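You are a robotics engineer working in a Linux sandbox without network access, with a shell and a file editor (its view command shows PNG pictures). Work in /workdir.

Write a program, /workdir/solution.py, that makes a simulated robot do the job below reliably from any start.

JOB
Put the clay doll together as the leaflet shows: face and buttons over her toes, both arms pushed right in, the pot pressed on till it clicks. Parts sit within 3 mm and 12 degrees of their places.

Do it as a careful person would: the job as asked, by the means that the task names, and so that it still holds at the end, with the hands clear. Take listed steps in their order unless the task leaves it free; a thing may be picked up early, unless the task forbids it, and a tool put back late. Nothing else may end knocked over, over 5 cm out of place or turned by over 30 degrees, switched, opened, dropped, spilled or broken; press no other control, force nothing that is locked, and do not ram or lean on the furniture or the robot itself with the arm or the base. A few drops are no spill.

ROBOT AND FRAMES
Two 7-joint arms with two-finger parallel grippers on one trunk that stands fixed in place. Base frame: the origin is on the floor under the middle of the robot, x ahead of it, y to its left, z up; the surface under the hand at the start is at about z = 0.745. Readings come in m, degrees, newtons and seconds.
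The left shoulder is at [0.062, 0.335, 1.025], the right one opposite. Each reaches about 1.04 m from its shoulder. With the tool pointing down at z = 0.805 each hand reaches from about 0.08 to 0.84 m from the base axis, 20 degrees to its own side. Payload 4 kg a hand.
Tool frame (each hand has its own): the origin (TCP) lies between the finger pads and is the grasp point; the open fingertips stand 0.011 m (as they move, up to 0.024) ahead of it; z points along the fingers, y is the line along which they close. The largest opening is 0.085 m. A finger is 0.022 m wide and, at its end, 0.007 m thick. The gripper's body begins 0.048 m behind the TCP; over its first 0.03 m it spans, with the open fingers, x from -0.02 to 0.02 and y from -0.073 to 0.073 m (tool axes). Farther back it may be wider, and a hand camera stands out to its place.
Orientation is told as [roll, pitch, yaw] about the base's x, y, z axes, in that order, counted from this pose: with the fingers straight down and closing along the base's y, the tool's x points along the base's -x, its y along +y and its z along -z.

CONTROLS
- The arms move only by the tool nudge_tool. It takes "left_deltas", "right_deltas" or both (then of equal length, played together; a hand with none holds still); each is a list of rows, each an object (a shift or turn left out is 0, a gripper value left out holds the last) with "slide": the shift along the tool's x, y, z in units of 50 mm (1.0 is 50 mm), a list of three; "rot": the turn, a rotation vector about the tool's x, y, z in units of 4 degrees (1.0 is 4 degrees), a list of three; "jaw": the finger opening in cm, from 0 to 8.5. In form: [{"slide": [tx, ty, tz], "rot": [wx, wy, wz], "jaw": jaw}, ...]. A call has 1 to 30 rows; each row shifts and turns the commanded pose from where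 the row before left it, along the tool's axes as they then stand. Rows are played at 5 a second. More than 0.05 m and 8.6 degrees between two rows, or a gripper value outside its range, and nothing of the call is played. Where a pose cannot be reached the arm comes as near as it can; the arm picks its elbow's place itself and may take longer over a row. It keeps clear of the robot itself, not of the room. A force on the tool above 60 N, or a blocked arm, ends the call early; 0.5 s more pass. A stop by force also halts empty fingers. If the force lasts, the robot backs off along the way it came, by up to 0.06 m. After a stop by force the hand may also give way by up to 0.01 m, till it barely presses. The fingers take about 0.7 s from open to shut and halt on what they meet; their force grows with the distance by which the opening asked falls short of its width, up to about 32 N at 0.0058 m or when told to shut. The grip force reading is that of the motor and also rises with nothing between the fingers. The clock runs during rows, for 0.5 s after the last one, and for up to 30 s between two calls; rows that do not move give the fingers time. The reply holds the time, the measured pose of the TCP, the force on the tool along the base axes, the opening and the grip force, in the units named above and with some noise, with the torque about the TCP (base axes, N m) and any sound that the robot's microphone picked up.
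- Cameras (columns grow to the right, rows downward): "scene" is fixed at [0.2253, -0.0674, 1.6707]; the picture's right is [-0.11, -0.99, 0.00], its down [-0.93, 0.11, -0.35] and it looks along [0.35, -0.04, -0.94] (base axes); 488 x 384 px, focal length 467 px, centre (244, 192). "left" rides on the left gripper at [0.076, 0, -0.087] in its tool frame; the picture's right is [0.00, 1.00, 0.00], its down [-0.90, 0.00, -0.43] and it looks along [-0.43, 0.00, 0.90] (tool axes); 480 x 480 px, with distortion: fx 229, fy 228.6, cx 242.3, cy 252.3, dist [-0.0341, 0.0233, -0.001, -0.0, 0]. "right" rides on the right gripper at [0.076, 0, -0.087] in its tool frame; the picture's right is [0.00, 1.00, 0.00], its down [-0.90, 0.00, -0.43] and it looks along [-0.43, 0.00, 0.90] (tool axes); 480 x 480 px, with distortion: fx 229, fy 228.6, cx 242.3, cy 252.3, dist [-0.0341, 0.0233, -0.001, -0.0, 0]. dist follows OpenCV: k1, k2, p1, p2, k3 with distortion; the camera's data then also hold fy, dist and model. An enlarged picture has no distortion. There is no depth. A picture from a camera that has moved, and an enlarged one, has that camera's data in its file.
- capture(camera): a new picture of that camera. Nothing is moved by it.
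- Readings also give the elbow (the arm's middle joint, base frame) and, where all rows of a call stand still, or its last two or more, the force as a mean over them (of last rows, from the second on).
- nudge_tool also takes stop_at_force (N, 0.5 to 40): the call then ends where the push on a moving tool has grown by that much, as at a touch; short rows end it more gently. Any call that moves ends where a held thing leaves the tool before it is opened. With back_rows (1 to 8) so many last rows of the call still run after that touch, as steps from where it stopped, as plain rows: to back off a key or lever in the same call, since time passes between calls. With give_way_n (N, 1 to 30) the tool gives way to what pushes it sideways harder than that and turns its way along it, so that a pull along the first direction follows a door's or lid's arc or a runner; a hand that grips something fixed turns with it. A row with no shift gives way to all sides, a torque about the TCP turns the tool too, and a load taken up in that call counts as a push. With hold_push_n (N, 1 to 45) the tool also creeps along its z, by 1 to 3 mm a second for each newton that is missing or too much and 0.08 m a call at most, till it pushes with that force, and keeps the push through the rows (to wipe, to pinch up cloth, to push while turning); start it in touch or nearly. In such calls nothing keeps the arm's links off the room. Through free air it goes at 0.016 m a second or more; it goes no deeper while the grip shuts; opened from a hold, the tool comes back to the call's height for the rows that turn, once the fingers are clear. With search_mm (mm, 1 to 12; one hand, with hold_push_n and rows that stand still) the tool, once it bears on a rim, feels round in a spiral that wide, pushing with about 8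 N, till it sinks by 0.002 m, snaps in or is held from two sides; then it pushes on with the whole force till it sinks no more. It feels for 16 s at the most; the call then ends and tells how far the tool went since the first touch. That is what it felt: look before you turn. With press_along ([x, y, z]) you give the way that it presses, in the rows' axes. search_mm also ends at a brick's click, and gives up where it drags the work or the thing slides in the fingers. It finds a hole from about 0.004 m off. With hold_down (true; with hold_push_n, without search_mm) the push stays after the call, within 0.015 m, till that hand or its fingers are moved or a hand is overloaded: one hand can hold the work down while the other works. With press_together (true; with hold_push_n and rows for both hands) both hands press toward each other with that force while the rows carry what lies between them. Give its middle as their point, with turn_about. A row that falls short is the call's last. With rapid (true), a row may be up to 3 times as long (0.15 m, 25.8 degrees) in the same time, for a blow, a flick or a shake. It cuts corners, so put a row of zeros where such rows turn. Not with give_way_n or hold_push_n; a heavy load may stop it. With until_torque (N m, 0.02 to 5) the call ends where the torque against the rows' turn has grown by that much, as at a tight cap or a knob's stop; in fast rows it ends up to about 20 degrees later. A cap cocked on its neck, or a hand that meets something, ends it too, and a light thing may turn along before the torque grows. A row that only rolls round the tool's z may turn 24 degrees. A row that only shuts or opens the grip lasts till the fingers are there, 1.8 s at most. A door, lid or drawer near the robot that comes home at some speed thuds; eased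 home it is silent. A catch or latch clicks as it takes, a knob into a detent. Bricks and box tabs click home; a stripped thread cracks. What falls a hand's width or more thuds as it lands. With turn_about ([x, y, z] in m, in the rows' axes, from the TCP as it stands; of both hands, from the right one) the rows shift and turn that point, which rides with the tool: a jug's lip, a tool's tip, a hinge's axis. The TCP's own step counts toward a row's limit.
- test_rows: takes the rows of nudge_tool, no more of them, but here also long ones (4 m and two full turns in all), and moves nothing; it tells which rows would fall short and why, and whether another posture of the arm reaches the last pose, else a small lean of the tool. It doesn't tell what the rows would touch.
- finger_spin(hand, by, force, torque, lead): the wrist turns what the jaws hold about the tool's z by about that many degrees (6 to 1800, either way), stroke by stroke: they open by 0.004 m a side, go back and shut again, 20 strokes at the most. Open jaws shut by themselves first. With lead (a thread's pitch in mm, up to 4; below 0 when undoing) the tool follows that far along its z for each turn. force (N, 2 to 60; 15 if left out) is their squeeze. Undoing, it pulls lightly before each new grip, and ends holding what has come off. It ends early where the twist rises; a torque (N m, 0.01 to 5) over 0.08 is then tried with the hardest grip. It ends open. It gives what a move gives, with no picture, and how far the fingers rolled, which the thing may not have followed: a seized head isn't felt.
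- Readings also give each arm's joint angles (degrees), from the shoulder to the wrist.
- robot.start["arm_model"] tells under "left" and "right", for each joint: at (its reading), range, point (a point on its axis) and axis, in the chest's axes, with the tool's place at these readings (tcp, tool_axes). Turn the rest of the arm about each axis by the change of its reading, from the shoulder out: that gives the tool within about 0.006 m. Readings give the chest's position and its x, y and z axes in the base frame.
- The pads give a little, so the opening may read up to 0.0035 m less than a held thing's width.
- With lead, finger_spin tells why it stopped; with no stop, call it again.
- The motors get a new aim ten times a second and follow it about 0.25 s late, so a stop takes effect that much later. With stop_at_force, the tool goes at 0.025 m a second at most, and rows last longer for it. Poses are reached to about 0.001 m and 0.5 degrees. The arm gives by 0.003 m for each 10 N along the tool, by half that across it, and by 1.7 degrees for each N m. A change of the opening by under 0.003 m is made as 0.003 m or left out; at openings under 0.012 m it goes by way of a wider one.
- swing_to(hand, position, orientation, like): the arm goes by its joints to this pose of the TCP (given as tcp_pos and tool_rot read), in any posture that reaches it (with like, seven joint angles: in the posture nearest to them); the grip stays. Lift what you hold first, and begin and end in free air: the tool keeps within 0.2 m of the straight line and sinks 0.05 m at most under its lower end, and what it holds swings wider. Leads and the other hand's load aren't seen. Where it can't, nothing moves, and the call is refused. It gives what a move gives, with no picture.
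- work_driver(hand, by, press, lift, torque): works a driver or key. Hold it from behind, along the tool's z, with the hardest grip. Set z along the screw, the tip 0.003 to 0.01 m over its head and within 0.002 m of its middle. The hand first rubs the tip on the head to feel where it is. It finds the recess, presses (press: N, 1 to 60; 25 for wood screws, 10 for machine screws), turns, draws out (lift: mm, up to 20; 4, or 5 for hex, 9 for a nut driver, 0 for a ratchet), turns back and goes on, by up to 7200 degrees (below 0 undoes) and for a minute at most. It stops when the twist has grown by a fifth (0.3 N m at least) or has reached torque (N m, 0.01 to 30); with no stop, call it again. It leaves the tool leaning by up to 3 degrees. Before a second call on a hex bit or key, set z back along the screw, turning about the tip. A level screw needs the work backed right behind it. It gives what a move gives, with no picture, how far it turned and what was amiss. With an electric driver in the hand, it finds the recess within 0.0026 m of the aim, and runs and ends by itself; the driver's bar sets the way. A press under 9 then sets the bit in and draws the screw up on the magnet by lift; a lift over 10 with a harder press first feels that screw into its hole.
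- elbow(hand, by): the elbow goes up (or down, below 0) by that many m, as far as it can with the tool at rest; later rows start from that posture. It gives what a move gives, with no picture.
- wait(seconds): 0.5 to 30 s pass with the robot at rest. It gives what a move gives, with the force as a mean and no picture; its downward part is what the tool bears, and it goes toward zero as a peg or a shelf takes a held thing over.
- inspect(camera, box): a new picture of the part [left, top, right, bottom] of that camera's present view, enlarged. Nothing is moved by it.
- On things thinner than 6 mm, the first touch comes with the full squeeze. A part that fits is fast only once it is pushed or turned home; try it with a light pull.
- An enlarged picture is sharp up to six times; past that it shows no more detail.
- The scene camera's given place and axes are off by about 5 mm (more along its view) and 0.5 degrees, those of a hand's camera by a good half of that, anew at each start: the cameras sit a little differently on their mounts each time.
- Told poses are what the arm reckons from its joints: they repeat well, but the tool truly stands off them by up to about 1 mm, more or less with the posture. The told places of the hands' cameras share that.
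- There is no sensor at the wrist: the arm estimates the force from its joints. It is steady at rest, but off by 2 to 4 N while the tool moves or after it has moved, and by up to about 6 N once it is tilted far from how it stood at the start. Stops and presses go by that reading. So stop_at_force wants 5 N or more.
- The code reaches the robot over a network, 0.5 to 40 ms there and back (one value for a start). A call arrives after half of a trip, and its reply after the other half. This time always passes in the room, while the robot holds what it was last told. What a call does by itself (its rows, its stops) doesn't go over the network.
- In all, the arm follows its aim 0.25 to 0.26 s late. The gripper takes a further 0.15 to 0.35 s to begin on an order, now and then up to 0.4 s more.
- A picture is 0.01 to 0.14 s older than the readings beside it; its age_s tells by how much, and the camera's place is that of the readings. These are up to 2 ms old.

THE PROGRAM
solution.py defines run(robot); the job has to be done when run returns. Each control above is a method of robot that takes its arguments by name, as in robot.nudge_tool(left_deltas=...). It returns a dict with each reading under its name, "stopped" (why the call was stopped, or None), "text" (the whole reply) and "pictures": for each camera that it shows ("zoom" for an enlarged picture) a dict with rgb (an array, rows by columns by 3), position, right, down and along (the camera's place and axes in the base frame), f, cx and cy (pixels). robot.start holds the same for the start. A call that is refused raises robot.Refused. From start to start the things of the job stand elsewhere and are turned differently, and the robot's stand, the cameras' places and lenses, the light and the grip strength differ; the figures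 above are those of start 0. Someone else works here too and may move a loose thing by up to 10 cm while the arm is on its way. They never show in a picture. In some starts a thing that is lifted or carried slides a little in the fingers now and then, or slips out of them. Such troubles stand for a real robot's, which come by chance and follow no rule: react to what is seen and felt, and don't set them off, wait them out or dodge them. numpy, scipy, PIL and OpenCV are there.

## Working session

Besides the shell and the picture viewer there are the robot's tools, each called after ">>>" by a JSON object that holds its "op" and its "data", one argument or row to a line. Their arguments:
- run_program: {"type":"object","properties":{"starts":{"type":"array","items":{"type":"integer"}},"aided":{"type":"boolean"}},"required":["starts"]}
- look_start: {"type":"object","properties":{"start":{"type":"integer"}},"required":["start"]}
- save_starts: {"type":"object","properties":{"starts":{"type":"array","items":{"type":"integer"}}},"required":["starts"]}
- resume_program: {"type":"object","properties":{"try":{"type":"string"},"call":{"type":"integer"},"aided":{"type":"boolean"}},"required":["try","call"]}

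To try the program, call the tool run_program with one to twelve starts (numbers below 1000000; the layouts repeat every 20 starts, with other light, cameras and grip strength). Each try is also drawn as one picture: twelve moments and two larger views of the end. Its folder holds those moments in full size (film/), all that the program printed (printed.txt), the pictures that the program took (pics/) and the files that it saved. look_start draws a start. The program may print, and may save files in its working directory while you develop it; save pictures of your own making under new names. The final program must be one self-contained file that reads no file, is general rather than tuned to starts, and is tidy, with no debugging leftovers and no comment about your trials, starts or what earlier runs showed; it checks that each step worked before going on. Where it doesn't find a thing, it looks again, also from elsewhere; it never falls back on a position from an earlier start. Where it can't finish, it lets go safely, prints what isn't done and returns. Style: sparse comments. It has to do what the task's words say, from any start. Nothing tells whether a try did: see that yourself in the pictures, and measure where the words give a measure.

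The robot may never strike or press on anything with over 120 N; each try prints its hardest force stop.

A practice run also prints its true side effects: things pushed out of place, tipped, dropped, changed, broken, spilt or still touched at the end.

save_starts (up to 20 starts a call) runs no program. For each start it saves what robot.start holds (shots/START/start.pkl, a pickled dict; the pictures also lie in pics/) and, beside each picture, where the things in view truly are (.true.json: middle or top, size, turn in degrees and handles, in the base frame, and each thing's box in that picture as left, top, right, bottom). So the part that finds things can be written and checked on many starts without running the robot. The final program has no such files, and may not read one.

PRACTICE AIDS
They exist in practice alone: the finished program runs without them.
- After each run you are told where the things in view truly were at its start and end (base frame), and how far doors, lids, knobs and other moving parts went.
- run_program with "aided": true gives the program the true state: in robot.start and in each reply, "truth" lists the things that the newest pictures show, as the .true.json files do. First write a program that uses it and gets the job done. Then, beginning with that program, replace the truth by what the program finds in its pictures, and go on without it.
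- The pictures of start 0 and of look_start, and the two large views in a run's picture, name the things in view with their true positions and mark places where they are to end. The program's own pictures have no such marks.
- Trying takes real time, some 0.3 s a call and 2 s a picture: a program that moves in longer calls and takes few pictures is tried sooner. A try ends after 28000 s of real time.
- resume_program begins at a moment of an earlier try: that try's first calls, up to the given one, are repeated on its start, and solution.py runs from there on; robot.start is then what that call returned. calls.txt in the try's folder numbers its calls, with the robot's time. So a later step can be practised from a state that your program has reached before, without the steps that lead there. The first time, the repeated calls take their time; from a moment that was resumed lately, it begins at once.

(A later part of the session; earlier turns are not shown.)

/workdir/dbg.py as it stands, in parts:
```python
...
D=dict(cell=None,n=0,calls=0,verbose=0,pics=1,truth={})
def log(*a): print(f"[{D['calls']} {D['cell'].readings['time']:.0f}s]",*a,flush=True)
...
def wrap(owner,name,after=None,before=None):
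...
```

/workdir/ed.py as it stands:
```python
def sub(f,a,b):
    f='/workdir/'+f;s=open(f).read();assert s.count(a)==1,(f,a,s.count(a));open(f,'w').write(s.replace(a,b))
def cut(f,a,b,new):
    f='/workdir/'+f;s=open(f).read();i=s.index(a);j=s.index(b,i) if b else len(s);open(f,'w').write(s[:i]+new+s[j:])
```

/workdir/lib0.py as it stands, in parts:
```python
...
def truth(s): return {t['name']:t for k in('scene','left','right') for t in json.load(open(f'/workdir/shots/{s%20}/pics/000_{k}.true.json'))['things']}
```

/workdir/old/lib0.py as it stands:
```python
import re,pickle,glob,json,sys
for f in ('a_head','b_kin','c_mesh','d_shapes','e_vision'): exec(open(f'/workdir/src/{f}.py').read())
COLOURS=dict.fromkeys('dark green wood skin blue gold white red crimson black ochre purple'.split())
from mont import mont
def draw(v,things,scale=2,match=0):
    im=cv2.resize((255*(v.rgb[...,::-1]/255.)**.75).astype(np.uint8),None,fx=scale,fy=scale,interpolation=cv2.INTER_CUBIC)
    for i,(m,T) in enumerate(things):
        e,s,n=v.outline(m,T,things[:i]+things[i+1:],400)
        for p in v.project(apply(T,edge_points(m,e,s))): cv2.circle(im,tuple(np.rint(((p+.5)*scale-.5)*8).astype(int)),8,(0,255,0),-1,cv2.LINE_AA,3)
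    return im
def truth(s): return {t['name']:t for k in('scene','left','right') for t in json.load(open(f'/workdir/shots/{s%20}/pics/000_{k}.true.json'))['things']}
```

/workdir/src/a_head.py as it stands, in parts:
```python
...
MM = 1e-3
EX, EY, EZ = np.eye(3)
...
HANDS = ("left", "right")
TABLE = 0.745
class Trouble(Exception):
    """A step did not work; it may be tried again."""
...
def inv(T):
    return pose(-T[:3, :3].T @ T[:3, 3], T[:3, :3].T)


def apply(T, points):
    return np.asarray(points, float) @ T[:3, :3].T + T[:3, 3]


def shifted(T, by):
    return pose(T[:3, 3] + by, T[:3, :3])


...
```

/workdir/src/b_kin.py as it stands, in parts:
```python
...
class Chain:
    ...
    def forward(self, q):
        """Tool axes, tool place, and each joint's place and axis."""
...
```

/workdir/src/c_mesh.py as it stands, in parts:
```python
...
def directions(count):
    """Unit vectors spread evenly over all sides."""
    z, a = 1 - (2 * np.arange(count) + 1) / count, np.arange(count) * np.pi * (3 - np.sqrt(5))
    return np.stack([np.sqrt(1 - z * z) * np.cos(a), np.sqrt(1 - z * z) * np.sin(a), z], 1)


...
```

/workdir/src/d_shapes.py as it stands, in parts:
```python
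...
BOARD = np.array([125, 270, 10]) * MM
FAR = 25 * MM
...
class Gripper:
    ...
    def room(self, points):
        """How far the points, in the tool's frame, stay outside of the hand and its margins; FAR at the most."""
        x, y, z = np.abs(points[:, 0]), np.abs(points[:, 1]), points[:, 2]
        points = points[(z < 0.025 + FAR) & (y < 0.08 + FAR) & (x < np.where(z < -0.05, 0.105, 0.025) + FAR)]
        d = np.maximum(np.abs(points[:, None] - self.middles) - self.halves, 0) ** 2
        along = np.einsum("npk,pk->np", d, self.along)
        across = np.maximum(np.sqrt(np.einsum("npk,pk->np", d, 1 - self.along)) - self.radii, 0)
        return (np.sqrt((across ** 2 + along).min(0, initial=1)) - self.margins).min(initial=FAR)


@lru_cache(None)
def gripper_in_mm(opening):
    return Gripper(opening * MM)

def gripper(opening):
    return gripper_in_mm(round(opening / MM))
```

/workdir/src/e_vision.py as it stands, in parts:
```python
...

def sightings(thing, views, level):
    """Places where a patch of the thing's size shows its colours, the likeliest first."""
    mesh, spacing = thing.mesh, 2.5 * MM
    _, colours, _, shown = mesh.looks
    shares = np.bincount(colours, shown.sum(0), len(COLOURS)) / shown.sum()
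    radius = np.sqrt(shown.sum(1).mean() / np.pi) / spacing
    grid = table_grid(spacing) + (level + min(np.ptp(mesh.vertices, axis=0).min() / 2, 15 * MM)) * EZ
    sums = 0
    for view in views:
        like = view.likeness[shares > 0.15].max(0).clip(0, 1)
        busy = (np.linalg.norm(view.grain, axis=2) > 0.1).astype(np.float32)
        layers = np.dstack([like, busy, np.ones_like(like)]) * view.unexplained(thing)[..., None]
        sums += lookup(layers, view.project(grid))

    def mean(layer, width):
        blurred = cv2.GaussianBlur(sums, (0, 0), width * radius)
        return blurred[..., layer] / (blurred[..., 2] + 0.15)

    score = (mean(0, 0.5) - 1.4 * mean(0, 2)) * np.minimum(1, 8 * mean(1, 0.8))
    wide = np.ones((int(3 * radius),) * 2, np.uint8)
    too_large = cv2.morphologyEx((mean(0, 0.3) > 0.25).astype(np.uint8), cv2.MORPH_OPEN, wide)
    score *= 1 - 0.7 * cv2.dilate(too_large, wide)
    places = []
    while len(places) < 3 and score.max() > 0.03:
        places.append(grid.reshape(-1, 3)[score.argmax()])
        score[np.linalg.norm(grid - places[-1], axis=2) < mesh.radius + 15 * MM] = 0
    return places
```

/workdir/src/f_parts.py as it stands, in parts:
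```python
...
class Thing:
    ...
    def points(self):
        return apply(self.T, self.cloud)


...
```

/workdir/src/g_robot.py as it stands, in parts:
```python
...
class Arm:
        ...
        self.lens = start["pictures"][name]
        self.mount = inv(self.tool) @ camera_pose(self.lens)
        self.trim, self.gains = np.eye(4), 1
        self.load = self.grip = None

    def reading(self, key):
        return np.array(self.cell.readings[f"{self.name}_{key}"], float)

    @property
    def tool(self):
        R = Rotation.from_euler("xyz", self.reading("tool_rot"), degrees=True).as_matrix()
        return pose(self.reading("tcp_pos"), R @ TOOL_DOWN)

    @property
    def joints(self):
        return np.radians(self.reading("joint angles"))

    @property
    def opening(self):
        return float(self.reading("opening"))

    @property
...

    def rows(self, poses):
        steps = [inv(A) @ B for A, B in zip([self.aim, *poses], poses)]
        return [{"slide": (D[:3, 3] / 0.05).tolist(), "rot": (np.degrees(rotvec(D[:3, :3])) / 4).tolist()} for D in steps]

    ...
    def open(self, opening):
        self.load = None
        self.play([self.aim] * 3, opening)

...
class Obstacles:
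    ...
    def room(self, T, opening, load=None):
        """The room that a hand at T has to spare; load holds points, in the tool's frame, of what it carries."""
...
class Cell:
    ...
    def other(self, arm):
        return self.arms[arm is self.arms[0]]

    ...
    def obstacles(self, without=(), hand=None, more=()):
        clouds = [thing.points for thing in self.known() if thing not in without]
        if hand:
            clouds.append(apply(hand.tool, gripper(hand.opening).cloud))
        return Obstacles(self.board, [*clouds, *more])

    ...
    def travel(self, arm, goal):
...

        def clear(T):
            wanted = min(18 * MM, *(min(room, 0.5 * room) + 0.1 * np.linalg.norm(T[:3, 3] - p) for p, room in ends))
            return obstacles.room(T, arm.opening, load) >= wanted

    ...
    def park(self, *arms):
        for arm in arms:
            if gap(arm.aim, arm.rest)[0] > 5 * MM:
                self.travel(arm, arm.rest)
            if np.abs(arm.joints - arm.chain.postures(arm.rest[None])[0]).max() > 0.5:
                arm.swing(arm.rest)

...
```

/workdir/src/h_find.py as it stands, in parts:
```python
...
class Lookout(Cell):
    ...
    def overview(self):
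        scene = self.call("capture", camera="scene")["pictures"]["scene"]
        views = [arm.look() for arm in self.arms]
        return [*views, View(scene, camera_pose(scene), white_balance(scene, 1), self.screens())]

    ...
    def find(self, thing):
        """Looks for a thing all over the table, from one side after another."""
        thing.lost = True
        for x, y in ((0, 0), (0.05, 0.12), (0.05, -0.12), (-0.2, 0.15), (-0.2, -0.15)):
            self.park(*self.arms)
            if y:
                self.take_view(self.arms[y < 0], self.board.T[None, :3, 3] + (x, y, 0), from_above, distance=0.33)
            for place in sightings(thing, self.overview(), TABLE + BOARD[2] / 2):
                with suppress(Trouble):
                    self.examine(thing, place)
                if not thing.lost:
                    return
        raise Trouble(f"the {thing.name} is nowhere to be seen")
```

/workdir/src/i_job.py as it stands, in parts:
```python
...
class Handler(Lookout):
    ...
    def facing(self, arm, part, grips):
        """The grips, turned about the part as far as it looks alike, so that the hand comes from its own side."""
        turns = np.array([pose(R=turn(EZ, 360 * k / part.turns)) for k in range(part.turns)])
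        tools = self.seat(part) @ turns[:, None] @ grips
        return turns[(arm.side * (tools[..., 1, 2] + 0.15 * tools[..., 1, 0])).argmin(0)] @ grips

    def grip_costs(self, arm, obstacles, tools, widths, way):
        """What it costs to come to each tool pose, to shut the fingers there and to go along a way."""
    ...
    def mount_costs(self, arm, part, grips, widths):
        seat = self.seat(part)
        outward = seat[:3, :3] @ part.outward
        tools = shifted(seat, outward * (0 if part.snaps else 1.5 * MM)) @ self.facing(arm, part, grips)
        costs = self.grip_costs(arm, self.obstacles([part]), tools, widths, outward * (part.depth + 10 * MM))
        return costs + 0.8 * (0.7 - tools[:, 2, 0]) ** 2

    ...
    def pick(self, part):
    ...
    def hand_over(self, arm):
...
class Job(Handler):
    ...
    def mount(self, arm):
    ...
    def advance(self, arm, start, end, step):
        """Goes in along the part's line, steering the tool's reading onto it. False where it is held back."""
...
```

```bash
cd /workdir; cat src/i_job.py; ls runs/013_start0; cat runs/013_start0/printed.txt
```

```text
# ---------------------------------------------------------------- taking parts

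SLACK = 11 * MM
STANDOFF = 35 * MM
HANDOVER_COST = 5


def backed(T, by):
    return T @ pose(-by * EZ)


def can_share(grip, width, second, second_width):
    """Whether a second hand can take a part from the first."""
    if grip[:3, 2] @ second[:3, 2] > 0.2:
        return False
    to_second = inv(second) @ grip
    return all(gripper(second_width + b).room(apply(to_second, gripper(width + a).cloud)) > 1.5 * MM
               for a, b in ((0, 0), (SLACK, 0), (0, SLACK)))


class Handler(Lookout):
    """Chooses grips, picks parts up and passes them from hand to hand."""

    def seat(self, part):
        base = self.parts[2] if part.side else self.plinth
        return base.T @ pose(part.place - (base.place if part.side else 0))

    def facing(self, arm, part, grips):
        """The grips, turned about the part as far as it looks alike, so that the hand comes from its own side."""
        turns = np.array([pose(R=turn(EZ, 360 * k / part.turns)) for k in range(part.turns)])
        tools = self.seat(part) @ turns[:, None] @ grips
        return turns[(arm.side * (tools[..., 1, 2] + 0.15 * tools[..., 1, 0])).argmin(0)] @ grips

    def grip_costs(self, arm, obstacles, tools, widths, way):
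        """What it costs to come to each tool pose, to shut the fingers there and to go along a way."""
        costs = np.full(len(tools), np.inf)
        for k in np.flatnonzero(tools[:, 2, 2] < 0):
            T, width, rooms = tools[k], widths[k], []
            for place, opening in ((T, width), (T, width + SLACK), (backed(T, STANDOFF / 2), width + SLACK),
                                   (backed(T, STANDOFF), width + SLACK), (shifted(T, way / 2), width), (shifted(T, way), width)):
                rooms.append(obstacles.room(place, opening))
                if rooms[-1] < 0:
                    break
            else:
                costs[k] = np.mean(2 / (1 + np.array(rooms) / (2 * MM)))
        free = np.flatnonzero(np.isfinite(costs))
        if len(free):
            ends = np.array([shifted(T, way) for T in tools[free]])
            costs[free] += (arm.chain.postures(tools[free])[1] + arm.chain.postures(ends)[1]) / 2
        return costs + 3 * np.maximum(0, arm.side * tools[:, 1, 2])

    def mount_costs(self, arm, part, grips, widths):
        seat = self.seat(part)
        outward = seat[:3, :3] @ part.outward
        tools = shifted(seat, outward * (0 if part.snaps else 1.5 * MM)) @ self.facing(arm, part, grips)
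        costs = self.grip_costs(arm, self.obstacles([part]), tools, widths, outward * (part.depth + 10 * MM))
        return costs + 0.8 * (0.7 - tools[:, 2, 0]) ** 2

    def way_out(self, part):
        in_stand = part.side and gap(part.T, self.board.T @ part.home)[0] < PEG
        return part.T[:3, :3] @ part.outward * (PEG + 5 * MM) if in_stand else 25 * MM * EZ

    def pick_costs(self, arm, part):
        grips, widths, _ = part.grips
        tools = part.T @ grips
        return self.grip_costs(arm, self.obstacles([part]), tools, widths, self.way_out(part)) + 8 * tools[:, 2, 1] ** 2

    def ranked_grips(self, part, costs):
        """Hands and grips that lead to the doll, at once or by a handover. costs are those of getting each grip."""
        grips, widths, risks = part.grips
        mounting = {arm: risks + self.mount_costs(arm, part, grips, widths) for arm in self.arms}
        choices = []
        for arm, cost in costs.items():
            choices += [(cost[k] + mounting[arm][k], arm, k) for k in cheapest(cost + mounting[arm], 40)]
            onward = mounting[self.other(arm)]
            for k in cheapest(cost + risks, 400)[::5]:
                extra = onward + 2 * (1 + grips[:, :3, 2] @ grips[k, :3, 2]) + 3 * np.abs(grips[:, :3, 1] @ grips[k, :3, 1])
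                second = next((j for j in cheapest(extra, 60) if can_share(grips[k], widths[k], grips[j], widths[j])), None)
                if second is not None:
                    choices.append((cost[k] + risks[k] + HANDOVER_COST + onward[second], arm, k))
        return [(arm, grips[k], widths[k]) for _, arm, k in sorted(choices, key=lambda choice: choice[0])]

    def grasp(self, arm, part, grip, width, play):
        """Closes in on a part while looking at it, and shuts the fingers on it."""
        arm.open(width + SLACK)
        self.travel(arm, backed(part.T @ grip, STANDOFF))
        for standoff, reaches in ((12 * MM, (5, 2, 0.7, 0.3)), (0, (1.5, 0.7, 0.3))):
            expected, view = part.T, arm.look(part.points).of([part])
            fit([view], [Play([part], *play, pose(part.centre))], reaches)
            if gap(part.T, expected)[0] > 6 * MM or not present([view], part):
                part.T, part.lost = expected, True
                raise Trouble(f"the {part.name} isn't where it was")
            arm.move(backed(part.T @ grip, standoff), 6 * MM, pause=2)
        arm.settle(part.T @ grip, 0.3 * MM, 3)
        arm.shut()
        if abs(arm.opening - width) > 5 * MM:
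            part.lost = True
            raise Trouble(f"the fingers missed the {part.name}")

    def let_go(self, arm):
        arm.open(arm.opening + SLACK)
        arm.move(backed(arm.aim, STANDOFF), 8 * MM)

    def pick(self, part):
        choices = self.ranked_grips(part, {arm: self.pick_costs(arm, part) for arm in self.arms})
        if not choices:
            raise Trouble(f"there is no way to take the {part.name}")
        arm, grip, width = choices[0]
        self.grasp(arm, part, grip, width, ((3, 3, 0.3), (0.3, 0.3, 2)))
        way = self.way_out(part)
        arm.hold(part)
        arm.move(shifted(arm.aim, way), 3 * MM)
        self.check_load(arm)

    def check_load(self, arm):
        """Finds how the part sits in the fingers."""
        arm.play([arm.aim] * 2)
        part = arm.load
        view = arm.look(part.points).of([part])
        fit([view.reduced(2).of([part])], [Play([part], 1, 8, pose(part.centre))], (4, 2, 1.5, 1))
        fit([view], [Play([part], 1, 4, pose(part.centre))], (0.7, 0.3))
        present([view], part)
        arm.hold(part)

    def meeting(self, arm, grip, width):
        """A pose of the held part in which both hands can have it, or None."""
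        other, part = self.other(arm), arm.load
        R = Rotation.random(8000, np.random.default_rng(0)).as_matrix()
        ease = sum(R @ G[:3, 2] @ unit([-0.1, -hand.side, -0.7]) for hand, G in ((arm, arm.grip), (other, grip)))
        places = [(x, self.board.T[1, 3] / 2, z) for x in (0.42, 0.5) for z in (0.87, 0.94, 1.02)]
        poses = np.array([pose(place - M @ part.mesh.centre, M) for M in R[np.argsort(-ease)[:60]] for place in places])
        costs = arm.chain.postures(poses @ arm.grip)[1] + other.chain.postures(poses @ grip)[1] + 8 * poses[:, 2, 3]
        obstacles = self.obstacles([part])
        return next((T for T in poses[cheapest(costs, 100)] if obstacles.room(T @ arm.grip, arm.opening) > 20 * MM
                     and obstacles.room(T @ grip, width + SLACK) > 20 * MM), None)

    def hand_over(self, arm):
        other, part = self.other(arm), arm.load
        costs = [2 * grip[:3, 2] @ arm.grip[:3, 2] if can_share(arm.grip, arm.opening, grip, width) else np.inf
                 for grip, width in zip(*part.grips[:2])]
        for _, grip, width in self.ranked_grips(part, {other: np.array(costs)})[:20]:
            place = self.meeting(arm, grip, width)
            if place is not None:
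                break
        else:
            raise Trouble(f"there is no way to pass the {part.name} on")
        self.travel(arm, place @ arm.grip)
        self.check_load(arm)
        self.grasp(other, part, grip, width, (1.5, 1))
        self.let_go(arm)
        other.load, other.grip = part, grip
        self.park(arm)
        self.check_load(other)


def cheapest(costs, count):
    return np.argsort(costs)[:min(count, np.isfinite(costs).sum())]


# ---------------------------------------------------------------- putting parts on

class Job(Handler):
    def __init__(self, robot):
        super().__init__(robot)
        self.doll = [self.plinth]

    def station(self, arm, out):
        """The tool's pose when its part is so far out of its seat."""
        return self.seat(arm.load) @ pose(out * arm.load.outward) @ arm.grip

    def doll_plays(self):
        return [Play(self.doll, (3, 3, 1), (0.02, 0.02, 3), self.plinth.T),
                *(Play([part], (0.2, 0.2, 0.2), (0.1, 0.1, 2)) for part in self.doll[1:])]

    def whole_doll(self, arm):
        return arm.look(np.vstack([thing.points for thing in self.doll])).of(self.doll)

    def mount(self, arm):
        part, watcher = arm.load, self.other(arm)
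        arm.grip = self.facing(arm, part, arm.grip[None])[0]
        entry = part.depth + 4 * MM

        def beside():
            T = self.station(arm, entry + 6 * MM)
            sight = apply(T, arm.mount[:3, 3]) - T[:3, 3] - 0.05 * T[:3, 2]
            return shifted(T, unit(sight * [1, 1, 0]) * (min(part.mesh.radius, 0.03) + 0.025))

        def mouth():
            return apply(self.seat(part), (0 if part.side else part.depth - 10 * MM) * EZ + 12 * MM * directions(20))

        outward = self.seat(part)[:3, :3] @ part.outward
        sight = unit(mouth().mean(0) - apply(self.station(arm, entry), arm.mount[:3, 3]))
        watcher.open(0.085)
        self.take_view(watcher, mouth(), lambda rays: 10 * (rays @ outward + 0.15) ** 2 + 6 * (rays @ sight) ** 2,
                       [self.station(arm, entry), self.station(arm, 0), beside()])
        overall = self.whole_doll(watcher)
        fit([overall], self.doll_plays()[:1], (8, 3, 1, 0.5))
        if not present([overall], self.plinth):
            self.plinth.lost = True
            raise Trouble("the doll isn't where it was")
        side = [overall, watcher.look(mouth(), 15 * MM).of(self.doll)]
        self.travel(arm, beside())
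        own = [self.whole_doll(arm), arm.look(mouth(), 15 * MM).of(self.doll)]

        def measure(reaches):
            now = [hand.look(np.vstack([part.points, mouth()])).of(self.doll, [part]) for hand in (arm, watcher)]
            now[1].T = side[0].T
            pivot = pose(mouth().mean(0))
            plays = [Play([part], 2, 5, pose(part.centre)), Play(side + now[1:], 1.5, 0.2, pivot), Play(own + now[:1], 0, 0.1, pivot)]
            fit(own + side + now, plays + self.doll_plays(), reaches)
            arm.hold(part)
            present(now, part)
            if 'log' in globals(): D['rel'](self, arm, own + side + now)

        measure((4, 2, 1, 0.5, 0.3))
        arm.move(self.station(arm, entry + 6 * MM), 0.01)
        arm.move(self.station(arm, entry), 2 * MM, pause=2)
        for _ in range(3):
            arm.settle(self.station(arm, entry))
            measure((1.5, 0.6, 0.3))
            distance, angle = gap(arm.tool, self.station(arm, entry))
            if distance < 0.5 * MM and angle < 1.5:
                break
        self.push_home(arm, entry, measure)
        self.let_go(arm)
        part.T = self.seat(part)
        self.doll.append(part)
        view = watcher.look(part.points, 15 * MM).of(self.doll[:-1], [part])
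        view.T = side[0].T
        fit([view], self.doll_plays())
        present([view], part)

    def advance(self, arm, start, end, step):
        """Goes in along the part's line, steering the tool's reading onto it. False where it is held back."""
        inward = -self.seat(arm.load)[:3, :3] @ arm.load.outward
        outs = np.linspace(start, end, int(np.ceil(abs(start - end) / step)) + 1)
        first = (self.station(arm, start) - arm.tool)[:3, 3] @ inward
        for last, out in zip(outs, outs[1:]):
            miss = (self.station(arm, last) - arm.tool)[:3, 3]
            arm.move(shifted(arm.aim, (last - out) * inward + 0.6 * (miss - inward * (miss @ inward))), 4 * MM)
            if 'log' in globals(): log('   out', round(out * 1000, 1), 'miss', (arm.tool - self.station(arm, out))[:3, 3] * 1000, f'{gap(arm.tool, self.station(arm, out))[1]:.1f}', 'F', arm.force, arm.opening)
            if (self.station(arm, out) - arm.tool)[:3, 3] @ inward > first + 1.4 * MM:
                return False
        return True

    def push_home(self, arm, entry, measure):
        part = arm.load
        if part.side:
            for out in np.arange(entry, -2 * MM, -2 * MM):
                self.advance(arm, out, out - 2 * MM, MM)
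                measure((1.5, 0.6, 0.3))
            raise SystemExit
        if part.snaps:
            self.advance(arm, entry, -6 * MM, MM)
            return
        shoulder = ROD_SHOULDER - part.place[2]
        if not self.advance(arm, entry, shoulder - 4 * MM, MM):
            measure((1.5, 0.6, 0.3))
            raise SystemExit
        self.advance(arm, shoulder - 4 * MM, MM, 12 * MM)

    def put_on(self, part):
        self.pick(part)
        arm = next(arm for arm in self.arms if arm.load)
        if not np.isfinite(self.mount_costs(arm, part, arm.grip[None], [arm.opening])[0]):
            self.hand_over(arm)
            arm = self.other(arm)
        self.mount(arm)
        self.park(arm, self.other(arm))


def run(robot):
    job = Job(robot)
    job.survey()
    for part in job.parts:
        job.put_on(part)
calls.txt
d0010_000_fingers.jpg
d0016_001_fingers.jpg
d0021_002_leaflet.jpg
d0057_003_plinth.jpg
d0057_004_skirt.jpg
d0057_005_belt.jpg
d0057_006_bodice.jpg
d0057_007_necklace.jpg
d0057_008_head.jpg
d0057_009_pad.jpg
d0057_010_pot.jpg
d0057_011_raised_arm.jpg
d0057_012_lowered_arm.jpg
d0060_013_over.jpg
d0065_014_head.jpg
d0071_015_head.jpg
d0077_016_head.jpg
d0082_017_over.jpg
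d0087_018_head.jpg
d0094_019_head.jpg
d0098_020_over.jpg
d0102_021_pot.jpg
d0106_022_skirt.jpg
d0108_023_skirt.jpg
d0116_024_skirt.jpg
d0121_025_skirt.jpg
d0126_026_skirt.jpg
d0128_027_skirt.jpg
d0138_028_skirt.jpg
d0142_029_plinth.jpg
film
film.png
pics
printed.txt
solution.py
[10 18s] trim left [-3.15 -1.94 -1.78] [ 0.01 -0.05 -0.09] [0.84 0.83 0.84 0.84 0.86 0.82]
[16 24s] trim right [ 4.21 -2.8  -3.19] [-0.   -0.   -0.07] [0.81 0.83 0.81 0.68 0.81 0.85]
[21 26s] board [577.55 -83.75 753.05] [-0.    0.    0.12] TRUE d[-0.45  1.25 -1.45] yaw 0.0 tilt 0 leaflet [765.55 -61.75 745.  ] [0. 0. 9.] 
[22 32s]   travel left [590.85  53.02 952.04] az -120 tilt 25 cam 0.4 [  2.  52. -34.  55.   2.  81.  95.] [ 0.  0.  0. -0. -0.  0.  0.] [0.]
[30 42s]   travel left [524.81 114.62 918.87] az -60 tilt 25 cam -0.4 [  27.   25.   18.  107.  -43.   39. -100.] [-19.   0. -26.  -1.  17.  -6. -15.] [0.]
[38 50s]   travel left [ 450.  270. 1040.] az -75 tilt 20 cam 0.3 [-16.  10. -11. 100. -19.  68.  88.] [-17.   2. -21.  -0.   5.  -2.  -5.] [0.]
[39 53s]   travel right [ 583.58 -234.57  959.15] az 90 tilt 25 cam 0.4 [-21.  38. -31.  79.  -7.  65.  90.] [ 2. -1.  3.  0. -2.  0.  2.] [0.]
[48 62s]   travel right [ 510.54 -276.29  925.59] az 45 tilt 25 cam -0.4 [  8.  19.  18. 116. -43.  39. -94.] [-27.   1. -35.  -1.  18.  -7. -17.] [0.]
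[57 71s]   travel right [ 450. -270. 1040.] az 75 tilt 20 cam 0.3 [-18.  10. -13. 100. -19.  67.  87.] [-15.   2. -18.  -0.   4.  -1.  -4.] [0.]
[57 71s] present 0.90 0.90 plinth [577.74 -85.2  754.45] [ 0.   -0.    0.11] TRUE d[-0.26 -0.2  -0.55] yaw 0.0 tilt 0
[57 71s] present 0.90 0.88 skirt [627.81  39.87 762.45] [ 0.   -0.    0.17] TRUE d[-0.19 -0.13 -0.55] yaw 0.0 tilt 0
[57 71s] present 0.88 0.62 belt [522.66 119.92 762.45] [ 0.   -0.    0.07] TRUE d[-0.34 -0.08 -0.55] yaw 0.0 tilt 0
[57 71s] present 0.72 0.83 bodice [627.8  119.85 762.45] [ 0.   -0.   -0.06] TRUE d[-0.49 -0.15 -0.55] yaw 0.0 tilt 0
[57 71s] present 0.85 0.93 necklace [522.66  39.87 762.45] [ 0.   -0.    0.04] TRUE d[-0.34 -0.13 -0.05] yaw 0.0 tilt 0
[57 71s] ABSENT 0.03 0.09 head [ 522.91 -205.12  762.45] [ 0. -0. -0.] TRUE d[ 47.76 -12.12   7.45] yaw 102.0 tilt 0
[57 71s] present 0.93 0.82 pad [ 522.56 -290.48  762.45] [ 0.   -0.    0.03] TRUE d[-0.44 -0.48 -0.05] yaw 0.0 tilt 0
[57 71s] ABSENT 0.03 0.00 pot [ 627.91 -205.13  762.45] [ 0. -0. -0.] TRUE d[-53.09 -77.13   7.95] yaw 74.0 tilt 0
[57 71s] present 0.58 0.79 raised arm [ 627.99 -272.34  802.26] [-1.9   0.07  2.1 ] TRUE d[-0.23 -1.29 -0.59] yaw 0.0 tilt 2
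[57 71s] present 0.65 0.75 lowered arm [ 627.69 -298.53  802.24] [ 1.9   0.03 -0.94] TRUE d[0.9  0.31 0.38] yaw 0.0 tilt 2
[57 71s] trim left [-3.07 -1.62 -1.86] [ 0.17 -0.15 -0.3 ]
[57 71s] trim right [ 4.   -2.97 -3.17] [-0.08  0.03 -0.29]
[57 71s] board [577.92 -85.12 754.45] [ 0. -0. -0.] TRUE d[-0.08 -0.12 -0.05] yaw 0.0 tilt 0
[57 71s] leaflet [765.55 -61.75 745.  ] [0. 0. 9.] TRUE d[-18.28  -5.63  -0.59] yaw 8.0 tilt 0
[57 71s] plinth [577.74 -85.2  754.45] [ 0.   -0.    0.11] TRUE d[-0.26 -0.2  -0.55] yaw 0.0 tilt 0
[57 71s] skirt [627.81  39.87 762.45] [ 0.   -0.    0.17] TRUE d[-0.19 -0.13 -0.55] yaw 0.0 tilt 0
[57 71s] belt [522.66 119.92 762.45] [ 0.   -0.    0.07] TRUE d[-0.34 -0.08 -0.55] yaw 0.0 tilt 0
[57 71s] bodice [627.8  119.85 762.45] [ 0.   -0.   -0.06] TRUE d[-0.49 -0.15 -0.55] yaw 0.0 tilt 0
[57 71s] necklace [522.66  39.87 762.45] [ 0.   -0.    0.04] TRUE d[-0.34 -0.13 -0.05] yaw 0.0 tilt 0
[57 71s] pad [ 522.56 -290.48  762.45] [ 0.   -0.    0.03] TRUE d[-0.44 -0.48 -0.05] yaw 0.0 tilt 0
[57 71s] raised arm [ 627.99 -272.34  802.26] [-1.9   0.07  2.1 ] TRUE d[-0.23 -1.29 -0.59] yaw 0.0 tilt 2
[57 71s] lowered arm [ 627.69 -298.53  802.24] [ 1.9   0.03 -0.94] TRUE d[0.9  0.31 0.38] yaw 0.0 tilt 2
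[60 71s] sightings head [[ 200.   302.5  765. ]
 [ 155.  -440.   765. ]
 [ 200.   262.5  765. ]]
[61 77s]   travel left [286.08 261.22 854.49] az -135 tilt 25 cam 0.4 [-23.  26. -23. 127. -10.  48. 143.] [ -7.   2. -10.  -0.   6.  -1.  -7.] [0.25]
[64 85s]   travel left [261.5  318.94 858.91] az -165 tilt 25 cam -0.4 [ 13.  24.  22. 126. -14.  57.   5.] [-36.   2. -47.  -1.  18.  -2. -25.] [0.02]
[65 85s] ABSENT 0.05 0.70 head [156.45 294.8  720.8 ] [ 70.67 -44.31  86.61] TRUE d[-307.56  486.39  -43.78] yaw 102.0 tilt 0
[66 91s]   travel left [ 450.  270. 1040.] az -75 tilt 20 cam 0.3 [ -5.  10.   2. 101. -22.  69.  90.] [-27.   2. -33.  -1.   7.  -3.  -7.] [0.]
[68 98s]   travel right [ 124.01 -431.64  926.47] az 165 tilt 25 cam -0.4 [-27.   3.   9. 136.   9.  64.  16.] [-19.   1. -20.  -1.   1.   0.  -2.] [0.58]
[70 101s]   travel right [ 234.5  -440.12  846.52] az 180 tilt 35 cam -0.6 [-16.  32.   2. 120.  11.  61.  10.] [-16.   2. -22.  -0.   9.   3. -12.] [0.]
[71 101s] ABSENT 0.12 0.76 head [ 136.32 -431.58  714.91] [108.27 -41.55  77.61] TRUE d[-326.37 -235.04  -57.86] yaw 102.0 tilt 0
[72 107s]   travel right [ 450. -270. 1040.] az 75 tilt 20 cam 0.3 [-31.  12. -29. 100. -15.  66.  84.] [-2.  0. -2. -0.  1.  0. -1.] [0.]
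[73 111s]   travel left [272.4  200.42 854.49] az -150 tilt 25 cam 0.4 [-22.  32. -44. 125.   4.  47. 126.] [ 3. -2.  5. -0. -4.  0.  4.] [0.04]
[76 118s]   travel left [263.6  262.53 858.91] az 180 tilt 25 cam -0.4 [ 13.  25.   3. 124.  -7.  56.  -5.] [-25.   4. -34.  -1.  14.   0. -19.] [0.]
[77 118s] ABSENT 0.05 0.68 head [153.26 287.19 720.7 ] [ 88.06 -48.61  59.62] TRUE d[-310.68  473.99  -47.27] yaw 102.0 tilt 0
[78 124s]   travel left [ 450.  270. 1040.] az -75 tilt 20 cam 0.3 [-17.  10. -12. 100. -19.  68.  87.] [-16.   2. -19.  -0.   4.  -1.  -4.] [0.]
[79 128s]   travel left [601.58  49.89 973.36] az -30 tilt 25 cam 0.4 [25. 28. -2. 88. -0. 38.  3.] [-21.   4. -33.  -1.  29.   4. -22.] [0.]
[82 128s] sightings head [[ 640.   347.5  765. ]
 [ 477.5 -200.   765. ]
 [ 155.  -442.5  765. ]]
[83 133s]   travel left [648.11 377.94 873.91] az -105 tilt 25 cam 0.4 [-27.  60. -30.  53.   3.  82. 112.] [ 2. -1.  6. -0. -5.  0.  3.] [0.]
[86 144s]   travel left [600.42 370.98 868.49] az -30 tilt 15 cam -0.3 [  12.   38.   34.   97.  -43.   48. -106.] [-18.  -3. -28.  -1.  23.  -8. -18.] [0.]
[87 144s] ABSENT 0.10 0.73 head [661.3  341.59 784.54] [-153.11   36.24  -75.01] TRUE d[187.43 541.46  -2.56] yaw 102.0 tilt 0
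[89 155s]   travel left [ 450.  270. 1040.] az -75 tilt 20 cam 0.3 [-19.  10. -15. 100. -18.  67.  86.] [-13.   2. -16.  -0.   4.  -1.  -3.] [0.]
[90 158s]   travel right [ 486.1  -229.57  874.4 ] az 105 tilt 25 cam 0.4 [-24.  39. -33.  99.  -6.  52. 106.] [ 1. -1.  2.  0. -2.  0.  2.] [0.]
[93 166s]   travel right [ 500.72 -240.29  868.71] az 120 tilt 15 cam -0.3 [ 13.  35.  16.  96. -25.  61. -44.] [-24.   2. -38.  -1.  24.  -5. -22.] [0.]
[94 166s] present 0.78 0.76 head [ 480.41 -198.32  753.62] [  0.02   0.5  101.88] TRUE d[-0.61 -0.42 -1.43] yaw 102.0 tilt 0
[95 173s]   travel right [ 450. -270. 1040.] az 75 tilt 20 cam 0.3 [-18.  10. -13. 100. -19.  68.  87.] [-15.   2. -18.  -0.   4.  -1.  -4.] [0.]
[98 173s] sightings pot [[ 685.  -130.   762.5]
 [ 775.   405.   762.5]
 [ 692.5  370.   762.5]]
[99 177s]   travel right [ 654.21 -130.18  871.9 ] az 0 tilt 25 cam 0.4 [ 31.  39.  13.  91.   3.  27. -25.] [-23.   3. -37.  -1.  44.   9. -35.] [0.]
[101 182s]   travel right [ 684.82 -176.42  866.21] az 90 tilt 15 cam -0.3 [ 14.  54.  18.  58. -31.  72. -82.] [-15.   1. -36.  -1.  31.  -5. -17.] [0.]
[102 182s] present 0.97 0.66 pot [ 681.04 -128.2   755.25] [  -0.44   -0.07 -130.23] TRUE d[ 0.13 -0.25  0.75] yaw 74.0 tilt 0
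[102 182s] GRASP skirt left az -90 tilt 48 axis [1. 0. 0.] centre in tool [-6.39  0.    3.44]
[105 196s]   travel left [627.72  72.71 808.42] az -90 tilt 48 cam -0.7 [  4.  58.   2.  80. -62.  59. -51.] [-15.   4. -29.  -1.  26. -13. -15.] [0.]
[106 196s] present 0.91 0.83 skirt [627.24  39.98 763.16] [ 0.11 -0.15 -0.02] TRUE d[-0.83 -0.07  0.16] yaw 0.0 tilt 0
[108 198s] present 0.82 0.61 skirt [626.97  39.22 762.99] [ 0.1  -0.07 -0.35] TRUE d[-1.06 -0.82 -0.01] yaw 0.0 tilt 0
[113 204s]   shut 0.0563 [ 0.5 -0.2 -1.6]
[116 207s] present 0.90 0.86 skirt [626.39  39.56 787.75] [ 0.3   0.03 -1.12] TRUE d[-0.6  -0.57 -0.25] yaw 0.0 tilt 0
[119 216s]   travel left [426.04 -41.89 872.07] az -106 tilt 76 cam 0.1 [ -9.  64. -29. 103. -65.  56.  70.] [-3.  1. -4.  0.  3. -4. -2.] [0.]
[121 217s] present 0.91 0.89 skirt [432.55 -63.38 867.27] [  70.12  -73.77 -128.9 ] TRUE d[-0.62 -0.27 -0.35] yaw -59.0 tilt 85
[121 217s] GRASP skirt right az 105 tilt 79 axis [-0.5  -0.87 -0.  ] centre in tool [-12.    -0.    28.77]
[125 227s]   travel right [ 444.17 -102.06  874.1 ] az 105 tilt 79 cam -0.7 [-18.  62. -15. 101. -57.  76.  24.] [-12.   6. -19.  -1.  13. -13. -11.] [0.]
[126 227s] present 0.92 0.97 skirt [433.15 -63.56 867.52] [  67.79  -74.48 -126.26] TRUE d[-0.13 -0.52  0.05] yaw -59.0 tilt 85
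[128 229s] present 0.91 0.93 skirt [433.28 -63.61 867.59] [  68.49  -74.58 -126.85] TRUE d[-0.03 -0.59  0.02] yaw -59.0 tilt 85
[133 235s]   shut 0.0557 [ 1.  -0.5 -0.4]
[136 242s]   travel left [ 450.  270. 1040.] az -75 tilt 20 cam 0.3 [-24.  11. -21. 100. -17.  67.  86.] [ -8.   1. -10.  -0.   3.  -1.  -3.] [0.]
[138 243s] present 0.92 0.89 skirt [431.36 -63.41 866.85] [  68.43  -74.56 -126.8 ] TRUE d[-0.95 -0.39 -0.7 ] yaw -59.0 tilt 85
[141 252s]   travel left [578.05 -12.86 949.13] az -90 tilt 55 cam -0.8 [  5.  43.  -7.  88. -63.  57. -60.] [-13.   4. -23.  -1.  17. -10. -10.] [0.]
[142 252s] present 0.96 0.87 plinth [577.17 -85.24 754.68] [ 0.   -0.01  0.16] TRUE d[-0.84 -0.24 -0.32] yaw 0.0 tilt 0
[145 257s]   ! nudge_tool {'stopped': 'stopped in row 12 (right hand): the arm was blocked (hand on the other arm); the commanded pose is now the measured one'}
[145 257s] TROUBLE in play : stopped in row 12 (right hand): the arm was blocked (hand on the other arm); the commanded pose is now the measured one
Traceback (most recent call last):
  File "solution.py", line 1517, in run
    job.put_on(part)
    ~~~~~~~~~~^^^^^^
  File "solution.py", line 1509, in put_on
    self.mount(arm)
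    ~~~~~~~~~~^^^^^
  File "solution.py", line 1443, in mount
    self.travel(arm, beside())
    ~~~~~~~~~~~^^^^^^^^^^^^^^^
  File "solution.py", line 1544, in g
    try: r=f(*a,**k)
           ~^^^^^^^^
  File "solution.py", line 1051, in travel
    arm.play(leg)
    ~~~~~~~~^^^^^
  File "solution.py", line 1544, in g
    try: r=f(*a,**k)
           ~^^^^^^^^
  File "solution.py", line 886, in play
    self.check(reply, batch[-1])
    ~~~~~~~~~~^^^^^^^^^^^^^^^^^^
  File "solution.py", line 895, in check
    raise Trouble(fault)
<run_path>.Trouble: stopped in row 12 (right hand): the arm was blocked (hand on the other arm); the commanded pose is now the measured one
```

View /workdir/runs/013_start0/film.png

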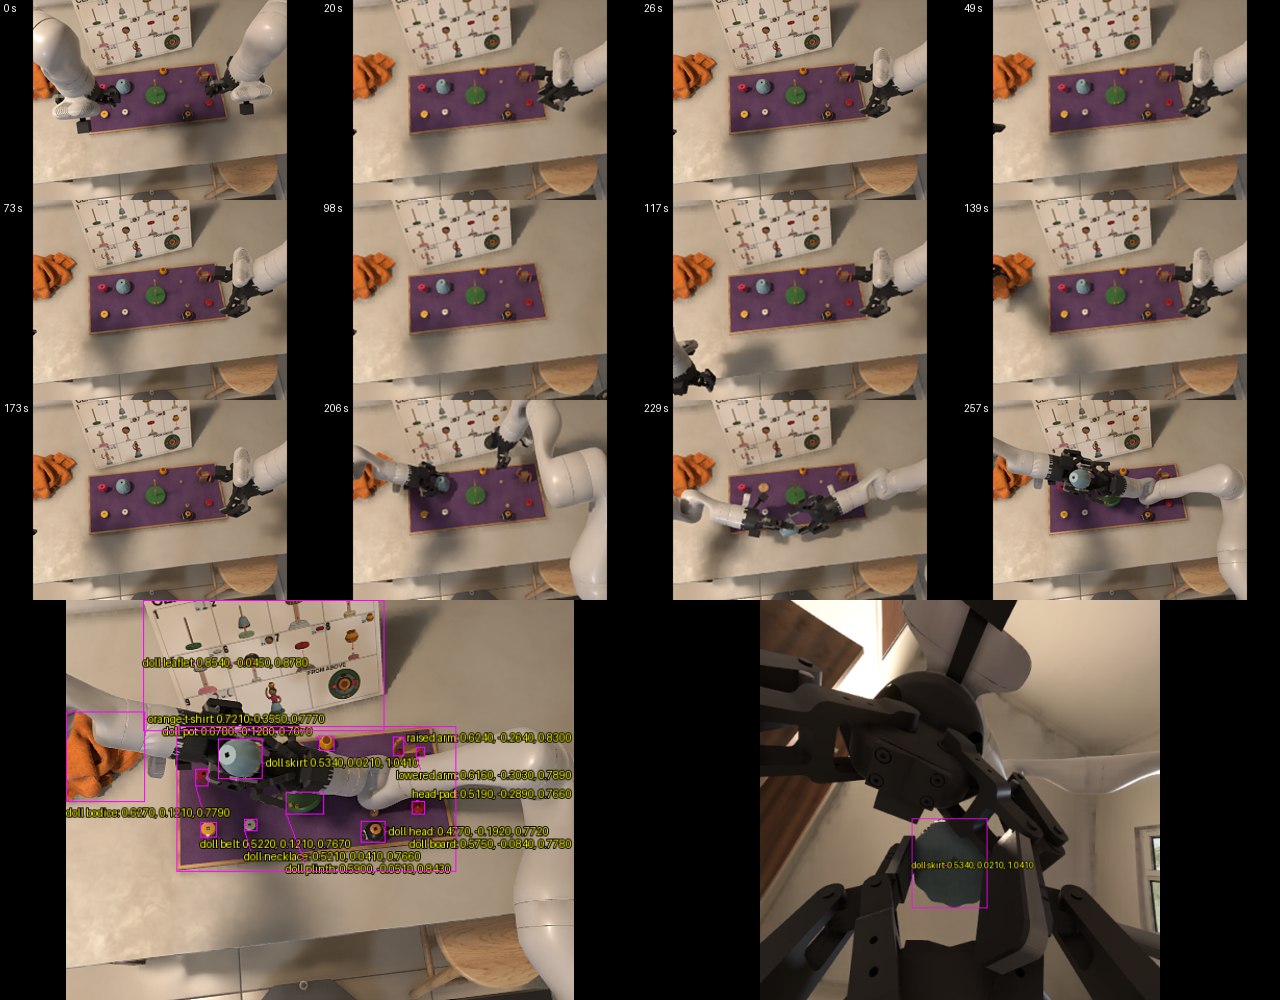

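```bash
cd /workdir; ls runs/013_start0/film; tail -12 runs/013_start0/calls.txt | cut -c1-200; cat lib0.py; cat mont.py
```

```text
00_0s.png
01_20s.png
02_26s.png
03_49s.png
04_73s.png
05_98s.png
06_117s.png
07_139s.png
08_173s.png
09_206s.png
10_229s.png
11_257s.png
134 236.2 s nudge_tool
135 237.7 s nudge_tool
136 242.0 s nudge_tool
137 242.9 s nudge_tool
138 242.9 s inspect
139 244.5 s nudge_tool
140 251.2 s nudge_tool
141 252.3 s nudge_tool
142 252.3 s inspect
143 252.4 s inspect
144 253.7 s nudge_tool
145 256.6 s nudge_tool
import re,pickle,glob,json,sys,time
for f in sorted(glob.glob('/workdir/src/*.py')): exec(compile(open(f).read(),f,'exec'))
from mont import mont
np.set_printoptions(precision=2,suppress=True,linewidth=200)
def draw(v,scale=1):
    im=cv2.resize((255*(v.rgb[...,::-1]/255.)**.75).astype(np.uint8),None,fx=scale,fy=scale,interpolation=cv2.INTER_CUBIC)
    for g in v.groups:
      for t in g:
        P=v.outline(t)[0];ok=v.support(t)
        for p,o in zip(v.project(P),ok): cv2.circle(im,tuple(np.rint(((p+.5)*scale-.5)*8).astype(int)),7,(0,255,0) if o else (255,255,0),-1,cv2.LINE_AA,3)
    return im
def truth(s): return {t['name']:t for k in('scene','left','right') for t in json.load(open(f'/workdir/shots/{s%20}/pics/000_{k}.true.json'))['things']}
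import sys,cv2,numpy as np
def mont(files,out,cols,scale=1.0):
    ims=[cv2.imread(f) if isinstance(f,str) else f for f in files]
    h=max(i.shape[0] for i in ims);w=max(i.shape[1] for i in ims)
    rows=(len(ims)+cols-1)//cols
    M=np.zeros((rows*h,cols*w,3),np.uint8)
    for k,i in enumerate(ims):
        M[k//cols*h:k//cols*h+i.shape[0],k%cols*w:k%cols*w+i.shape[1]]=i
    if scale!=1: M=cv2.resize(M,None,fx=scale,fy=scale,interpolation=cv2.INTER_AREA if scale<1 else cv2.INTER_CUBIC)
    cv2.imwrite(out,M)
if __name__=='__main__':
    mont(sys.argv[4:],sys.argv[1],int(sys.argv[2]),float(sys.argv[3]))
```

```bash
cd /workdir; cat > /tmp/e.py <<'EOF'
from ed import *
cut('src/d_shapes.py','        d = np.maximum(np.abs(points[:, None] - self.middles)','\n\n@lru_cache','''        d = np.abs(points[:, None] - self.middles) - self.halves
        along, sideways = (np.einsum("npk,pk->np", d, axis) for axis in (self.along, 1 - self.along - EX))
        return (outside(outside(d[..., 0], sideways) - self.radii, along) - self.margins).min(initial=FAR)


def outside(a, b):
    """The signed distance from a corner region, given those from its two sides."""
    return np.where((a > 0) & (b > 0), np.sqrt(a * a + b * b), np.maximum(a, b))
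''')
sub('src/g_robot.py','''
        def clear(T):''','''        if ends[1][1] < -MM:
            raise Trouble(f"there is no room for the {arm.name} hand")

        def clear(T):''')
sub('src/g_robot.py','''            clouds.append(apply(hand.tool, gripper(hand.opening).cloud))
''','''            clouds += [apply(hand.tool, gripper(hand.opening).cloud), hand.forearm]
''')
sub('src/g_robot.py','''    def rows(self, poses):''','''    @property
    def forearm(self):
        elbow, wrist = self.chain.forward(self.joints)[2][0, [3, 5]]
        return (np.linspace(elbow, wrist, 8)[:, None] + 0.075 * directions(40)).reshape(-1, 3)

    def rows(self, poses):''')
sub('src/i_job.py','def grip_costs(self, arm, obstacles, tools, widths, way):','def grip_costs(self, arm, obstacles, tools, widths, way, leeway=0):')
sub('src/i_job.py','rooms.append(obstacles.room(place, opening))','rooms.append(obstacles.room(place, opening) + leeway)')
cut('src/i_job.py','    def mount_costs(','        return costs + 0.8','''    def mount_costs(self, arm, part, grips, widths, drop=1.5 * MM, leeway=0):
        seat = self.seat(part)
        outward = seat[:3, :3] @ part.outward
        tools = shifted(seat, outward * (0 if part.snaps else drop)) @ self.facing(arm, part, grips)
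        costs = self.grip_costs(arm, self.obstacles([part]), tools, widths, outward * (part.depth + 10 * MM), leeway)
''')
cut('src/i_job.py','    def put_on(self, part):','        self.park(arm, self.other(arm))','''    def lowest(self, arm):
        """How near to its seat the hand can bring its part; None if the grip won't do."""
        return next((drop for drop in np.array([1, 2, 3, 5, 8]) * MM if np.isfinite(
            self.mount_costs(arm, arm.load, arm.grip[None], [arm.opening], drop, (1 if arm.load.snaps else 0.3) * MM)[0])), None)

    def put_on(self, part):
        self.pick(part)
        arm = next(arm for arm in self.arms if arm.load)
        for _ in range(4):
            if self.lowest(arm) is not None:
                break
            self.hand_over(arm)
            arm = self.other(arm)
        else:
            raise Trouble(f"no grip on the {part.name} leads to the doll")
        self.mount(arm)
''')
sub('src/i_job.py','self.advance(arm, shoulder - 4 * MM, MM, 12 * MM)','self.advance(arm, shoulder - 4 * MM, self.lowest(arm) or 8 * MM, 12 * MM)')
# prior for sightings
sub('src/e_vision.py','def sightings(thing, views, level):','def sightings(thing, views, board):')
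sub('src/e_vision.py','(level + min(np.ptp','(TABLE + BOARD[2] / 2 + min(np.ptp')
sub('src/e_vision.py','''    places = []
    while len(places) < 3 and score.max() > 0.03:''','''    off_board = np.maximum(0, np.abs(apply(inv(board.T), grid)) - BOARD)[..., :2]
    score *= (score > 0.03) / (1 + (off_board ** 2).sum(2) / 0.08 ** 2)
    places = []
    while len(places) < 3 and score.max() > 0:''')
sub('src/h_find.py','self.overview(), TABLE + BOARD[2] / 2)','self.overview(), self.board)')
EOF
./py /tmp/e.py
cat >> dbg.py <<'EOF'
import glob,os
def save_state(j,tag):
    st=dict(start=j.robot.start,readings={k:v for k,v in j.readings.items() if k!='pictures'},things={t.name:(t.T,t.lost) for t in (j.board,j.leaflet,j.plinth,*j.parts)},
      doll=[t.name for t in j.doll],arms=[(a.aim,a.trim,a.gains,a.load and a.load.name,a.grip) for a in j.arms],calls=D['calls'],truth=D['truth'])
    pickle.dump(st,open(f"state_{D['calls']}.pkl",'wb'));log('=== SAVED',tag)
class Proxy:
    def __init__(s,r,start): s.r,s.start=r,start
    def __getattr__(s,k): return getattr(s.r,k)
def restore(st,robot):
    j=Job0(Proxy(robot,st['start']));j.readings.update(st['readings']);by={t.name:t for t in (j.board,j.leaflet,j.plinth,*j.parts)}
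    for n,(T,l) in st['things'].items(): by[n].T,by[n].lost=T,l
    j.doll=[by[n] for n in st['doll']]
    for a,(a.aim,a.trim,a.gains,l,a.grip) in zip(j.arms,st['arms']): a.load=by.get(l)
    D.update(calls=st['calls'],truth=st['truth']);j.survey=lambda:None
    return j
wrap(Job,'survey',lambda r,j:save_state(j,'survey'))
wrap(Job,'put_on',lambda r,j,p:save_state(j,p.name))
Job0=Job
def Job(robot):
    s=robot.start
    if s['time']<1: return Job0(robot)
    for f in sorted(glob.glob('/workdir/runs/*/state_*.pkl'),key=os.path.getmtime)[::-1]:
        st=pickle.load(open(f,'rb'));r=st['readings']
        if abs(r['time']-s['time'])<3 and all(np.abs(np.subtract(r[h+'_joint angles'],s[h+'_joint angles'])).max()<0.5 for h in HANDS):
            print('restored',f);return restore(st,robot)
    raise SystemExit('no state')
EOF
./py - <<'EOF'
from ed import *
sub('src/i_job.py','''    for part in job.parts:
        job.put_on(part)''','''    for part in job.parts:
        if part not in job.doll:
            job.put_on(part)''')
from lib0 import *
for s in range(20):
    t=truth(s);b=np.array(t['doll board']['centre'])
    print(s,(b[:2]*1000).round(),[ (k[5:],((np.array(t[k]['centre'])-b)[:2]*1000).round().tolist(),t[k]['tilt']) for k in('doll head','doll pot') if k in t])
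EOF
./build.sh dbg.py
```

```text
0 [578. -85.] [('head', [-98.0, -108.0], 0), ('pot', [103.0, -43.0], 0)]
1 [578. -35.] [('head', [149.0, 56.0], 71), ('pot', [69.0, -103.0], 0)]
2 [628.  15.] [('head', [-5.0, -118.0], 0), ('pot', [81.0, -46.0], 0)]
3 [578.  15.] [('head', [146.0, -115.0], 15), ('pot', [6.0, -114.0], 0)]
4 [528. -35.] [('head', [107.0, -75.0], 0), ('pot', [-14.0, -97.0], 0)]
5 [628. -85.] [('head', [85.0, -34.0], 0), ('pot', [-63.0, -98.0], 0)]
6 [528. -85.] [('head', [111.0, -60.0], 0), ('pot', [-49.0, -96.0], 0)]
7 [478. -85.] [('head', [141.0, -143.0], 56), ('pot', [160.0, -45.0], 94)]
8 [478. -35.] [('head', [-201.0, 94.0], 43), ('pot', [101.0, -70.0], 0)]
9 [578.  15.] [('head', [115.0, 5.0], 0), ('pot', [76.0, -130.0], 0)]
10 [628. -35.] [('head', [95.0, 2.0], 0), ('pot', [139.0, -150.0], 34)]
11 [578. -35.] [('head', [-17.0, -130.0], 0), ('pot', [86.0, -59.0], 0)]
12 [578. -85.] [('head', [88.0, 62.0], 0), ('pot', [51.0, -133.0], 0)]
13 [478. -35.] [('head', [93.0, -33.0], 0), ('pot', [-23.0, -129.0], 0)]
14 [628.  65.] [('head', [2.0, -105.0], 0), ('pot', [119.0, -43.0], 0)]
15 [528.  15.] [('head', [-93.0, -115.0], 0), ('pot', [8.0, -122.0], 0)]
16 [ 478. -135.] [('head', [-34.0, -133.0], 137), ('pot', [114.0, -109.0], 0)]
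17 [628. -35.] [('head', [-250.0, 202.0], 43), ('pot', [98.0, -59.0], 0)]
18 [478. -85.] [('head', [149.0, -81.0], 90), ('pot', [26.0, -97.0], 0)]
19 [478. -35.] [('head', [-198.0, -113.0], 137), ('pot', [108.0, -98.0], 0)]
1629 solution.py
```

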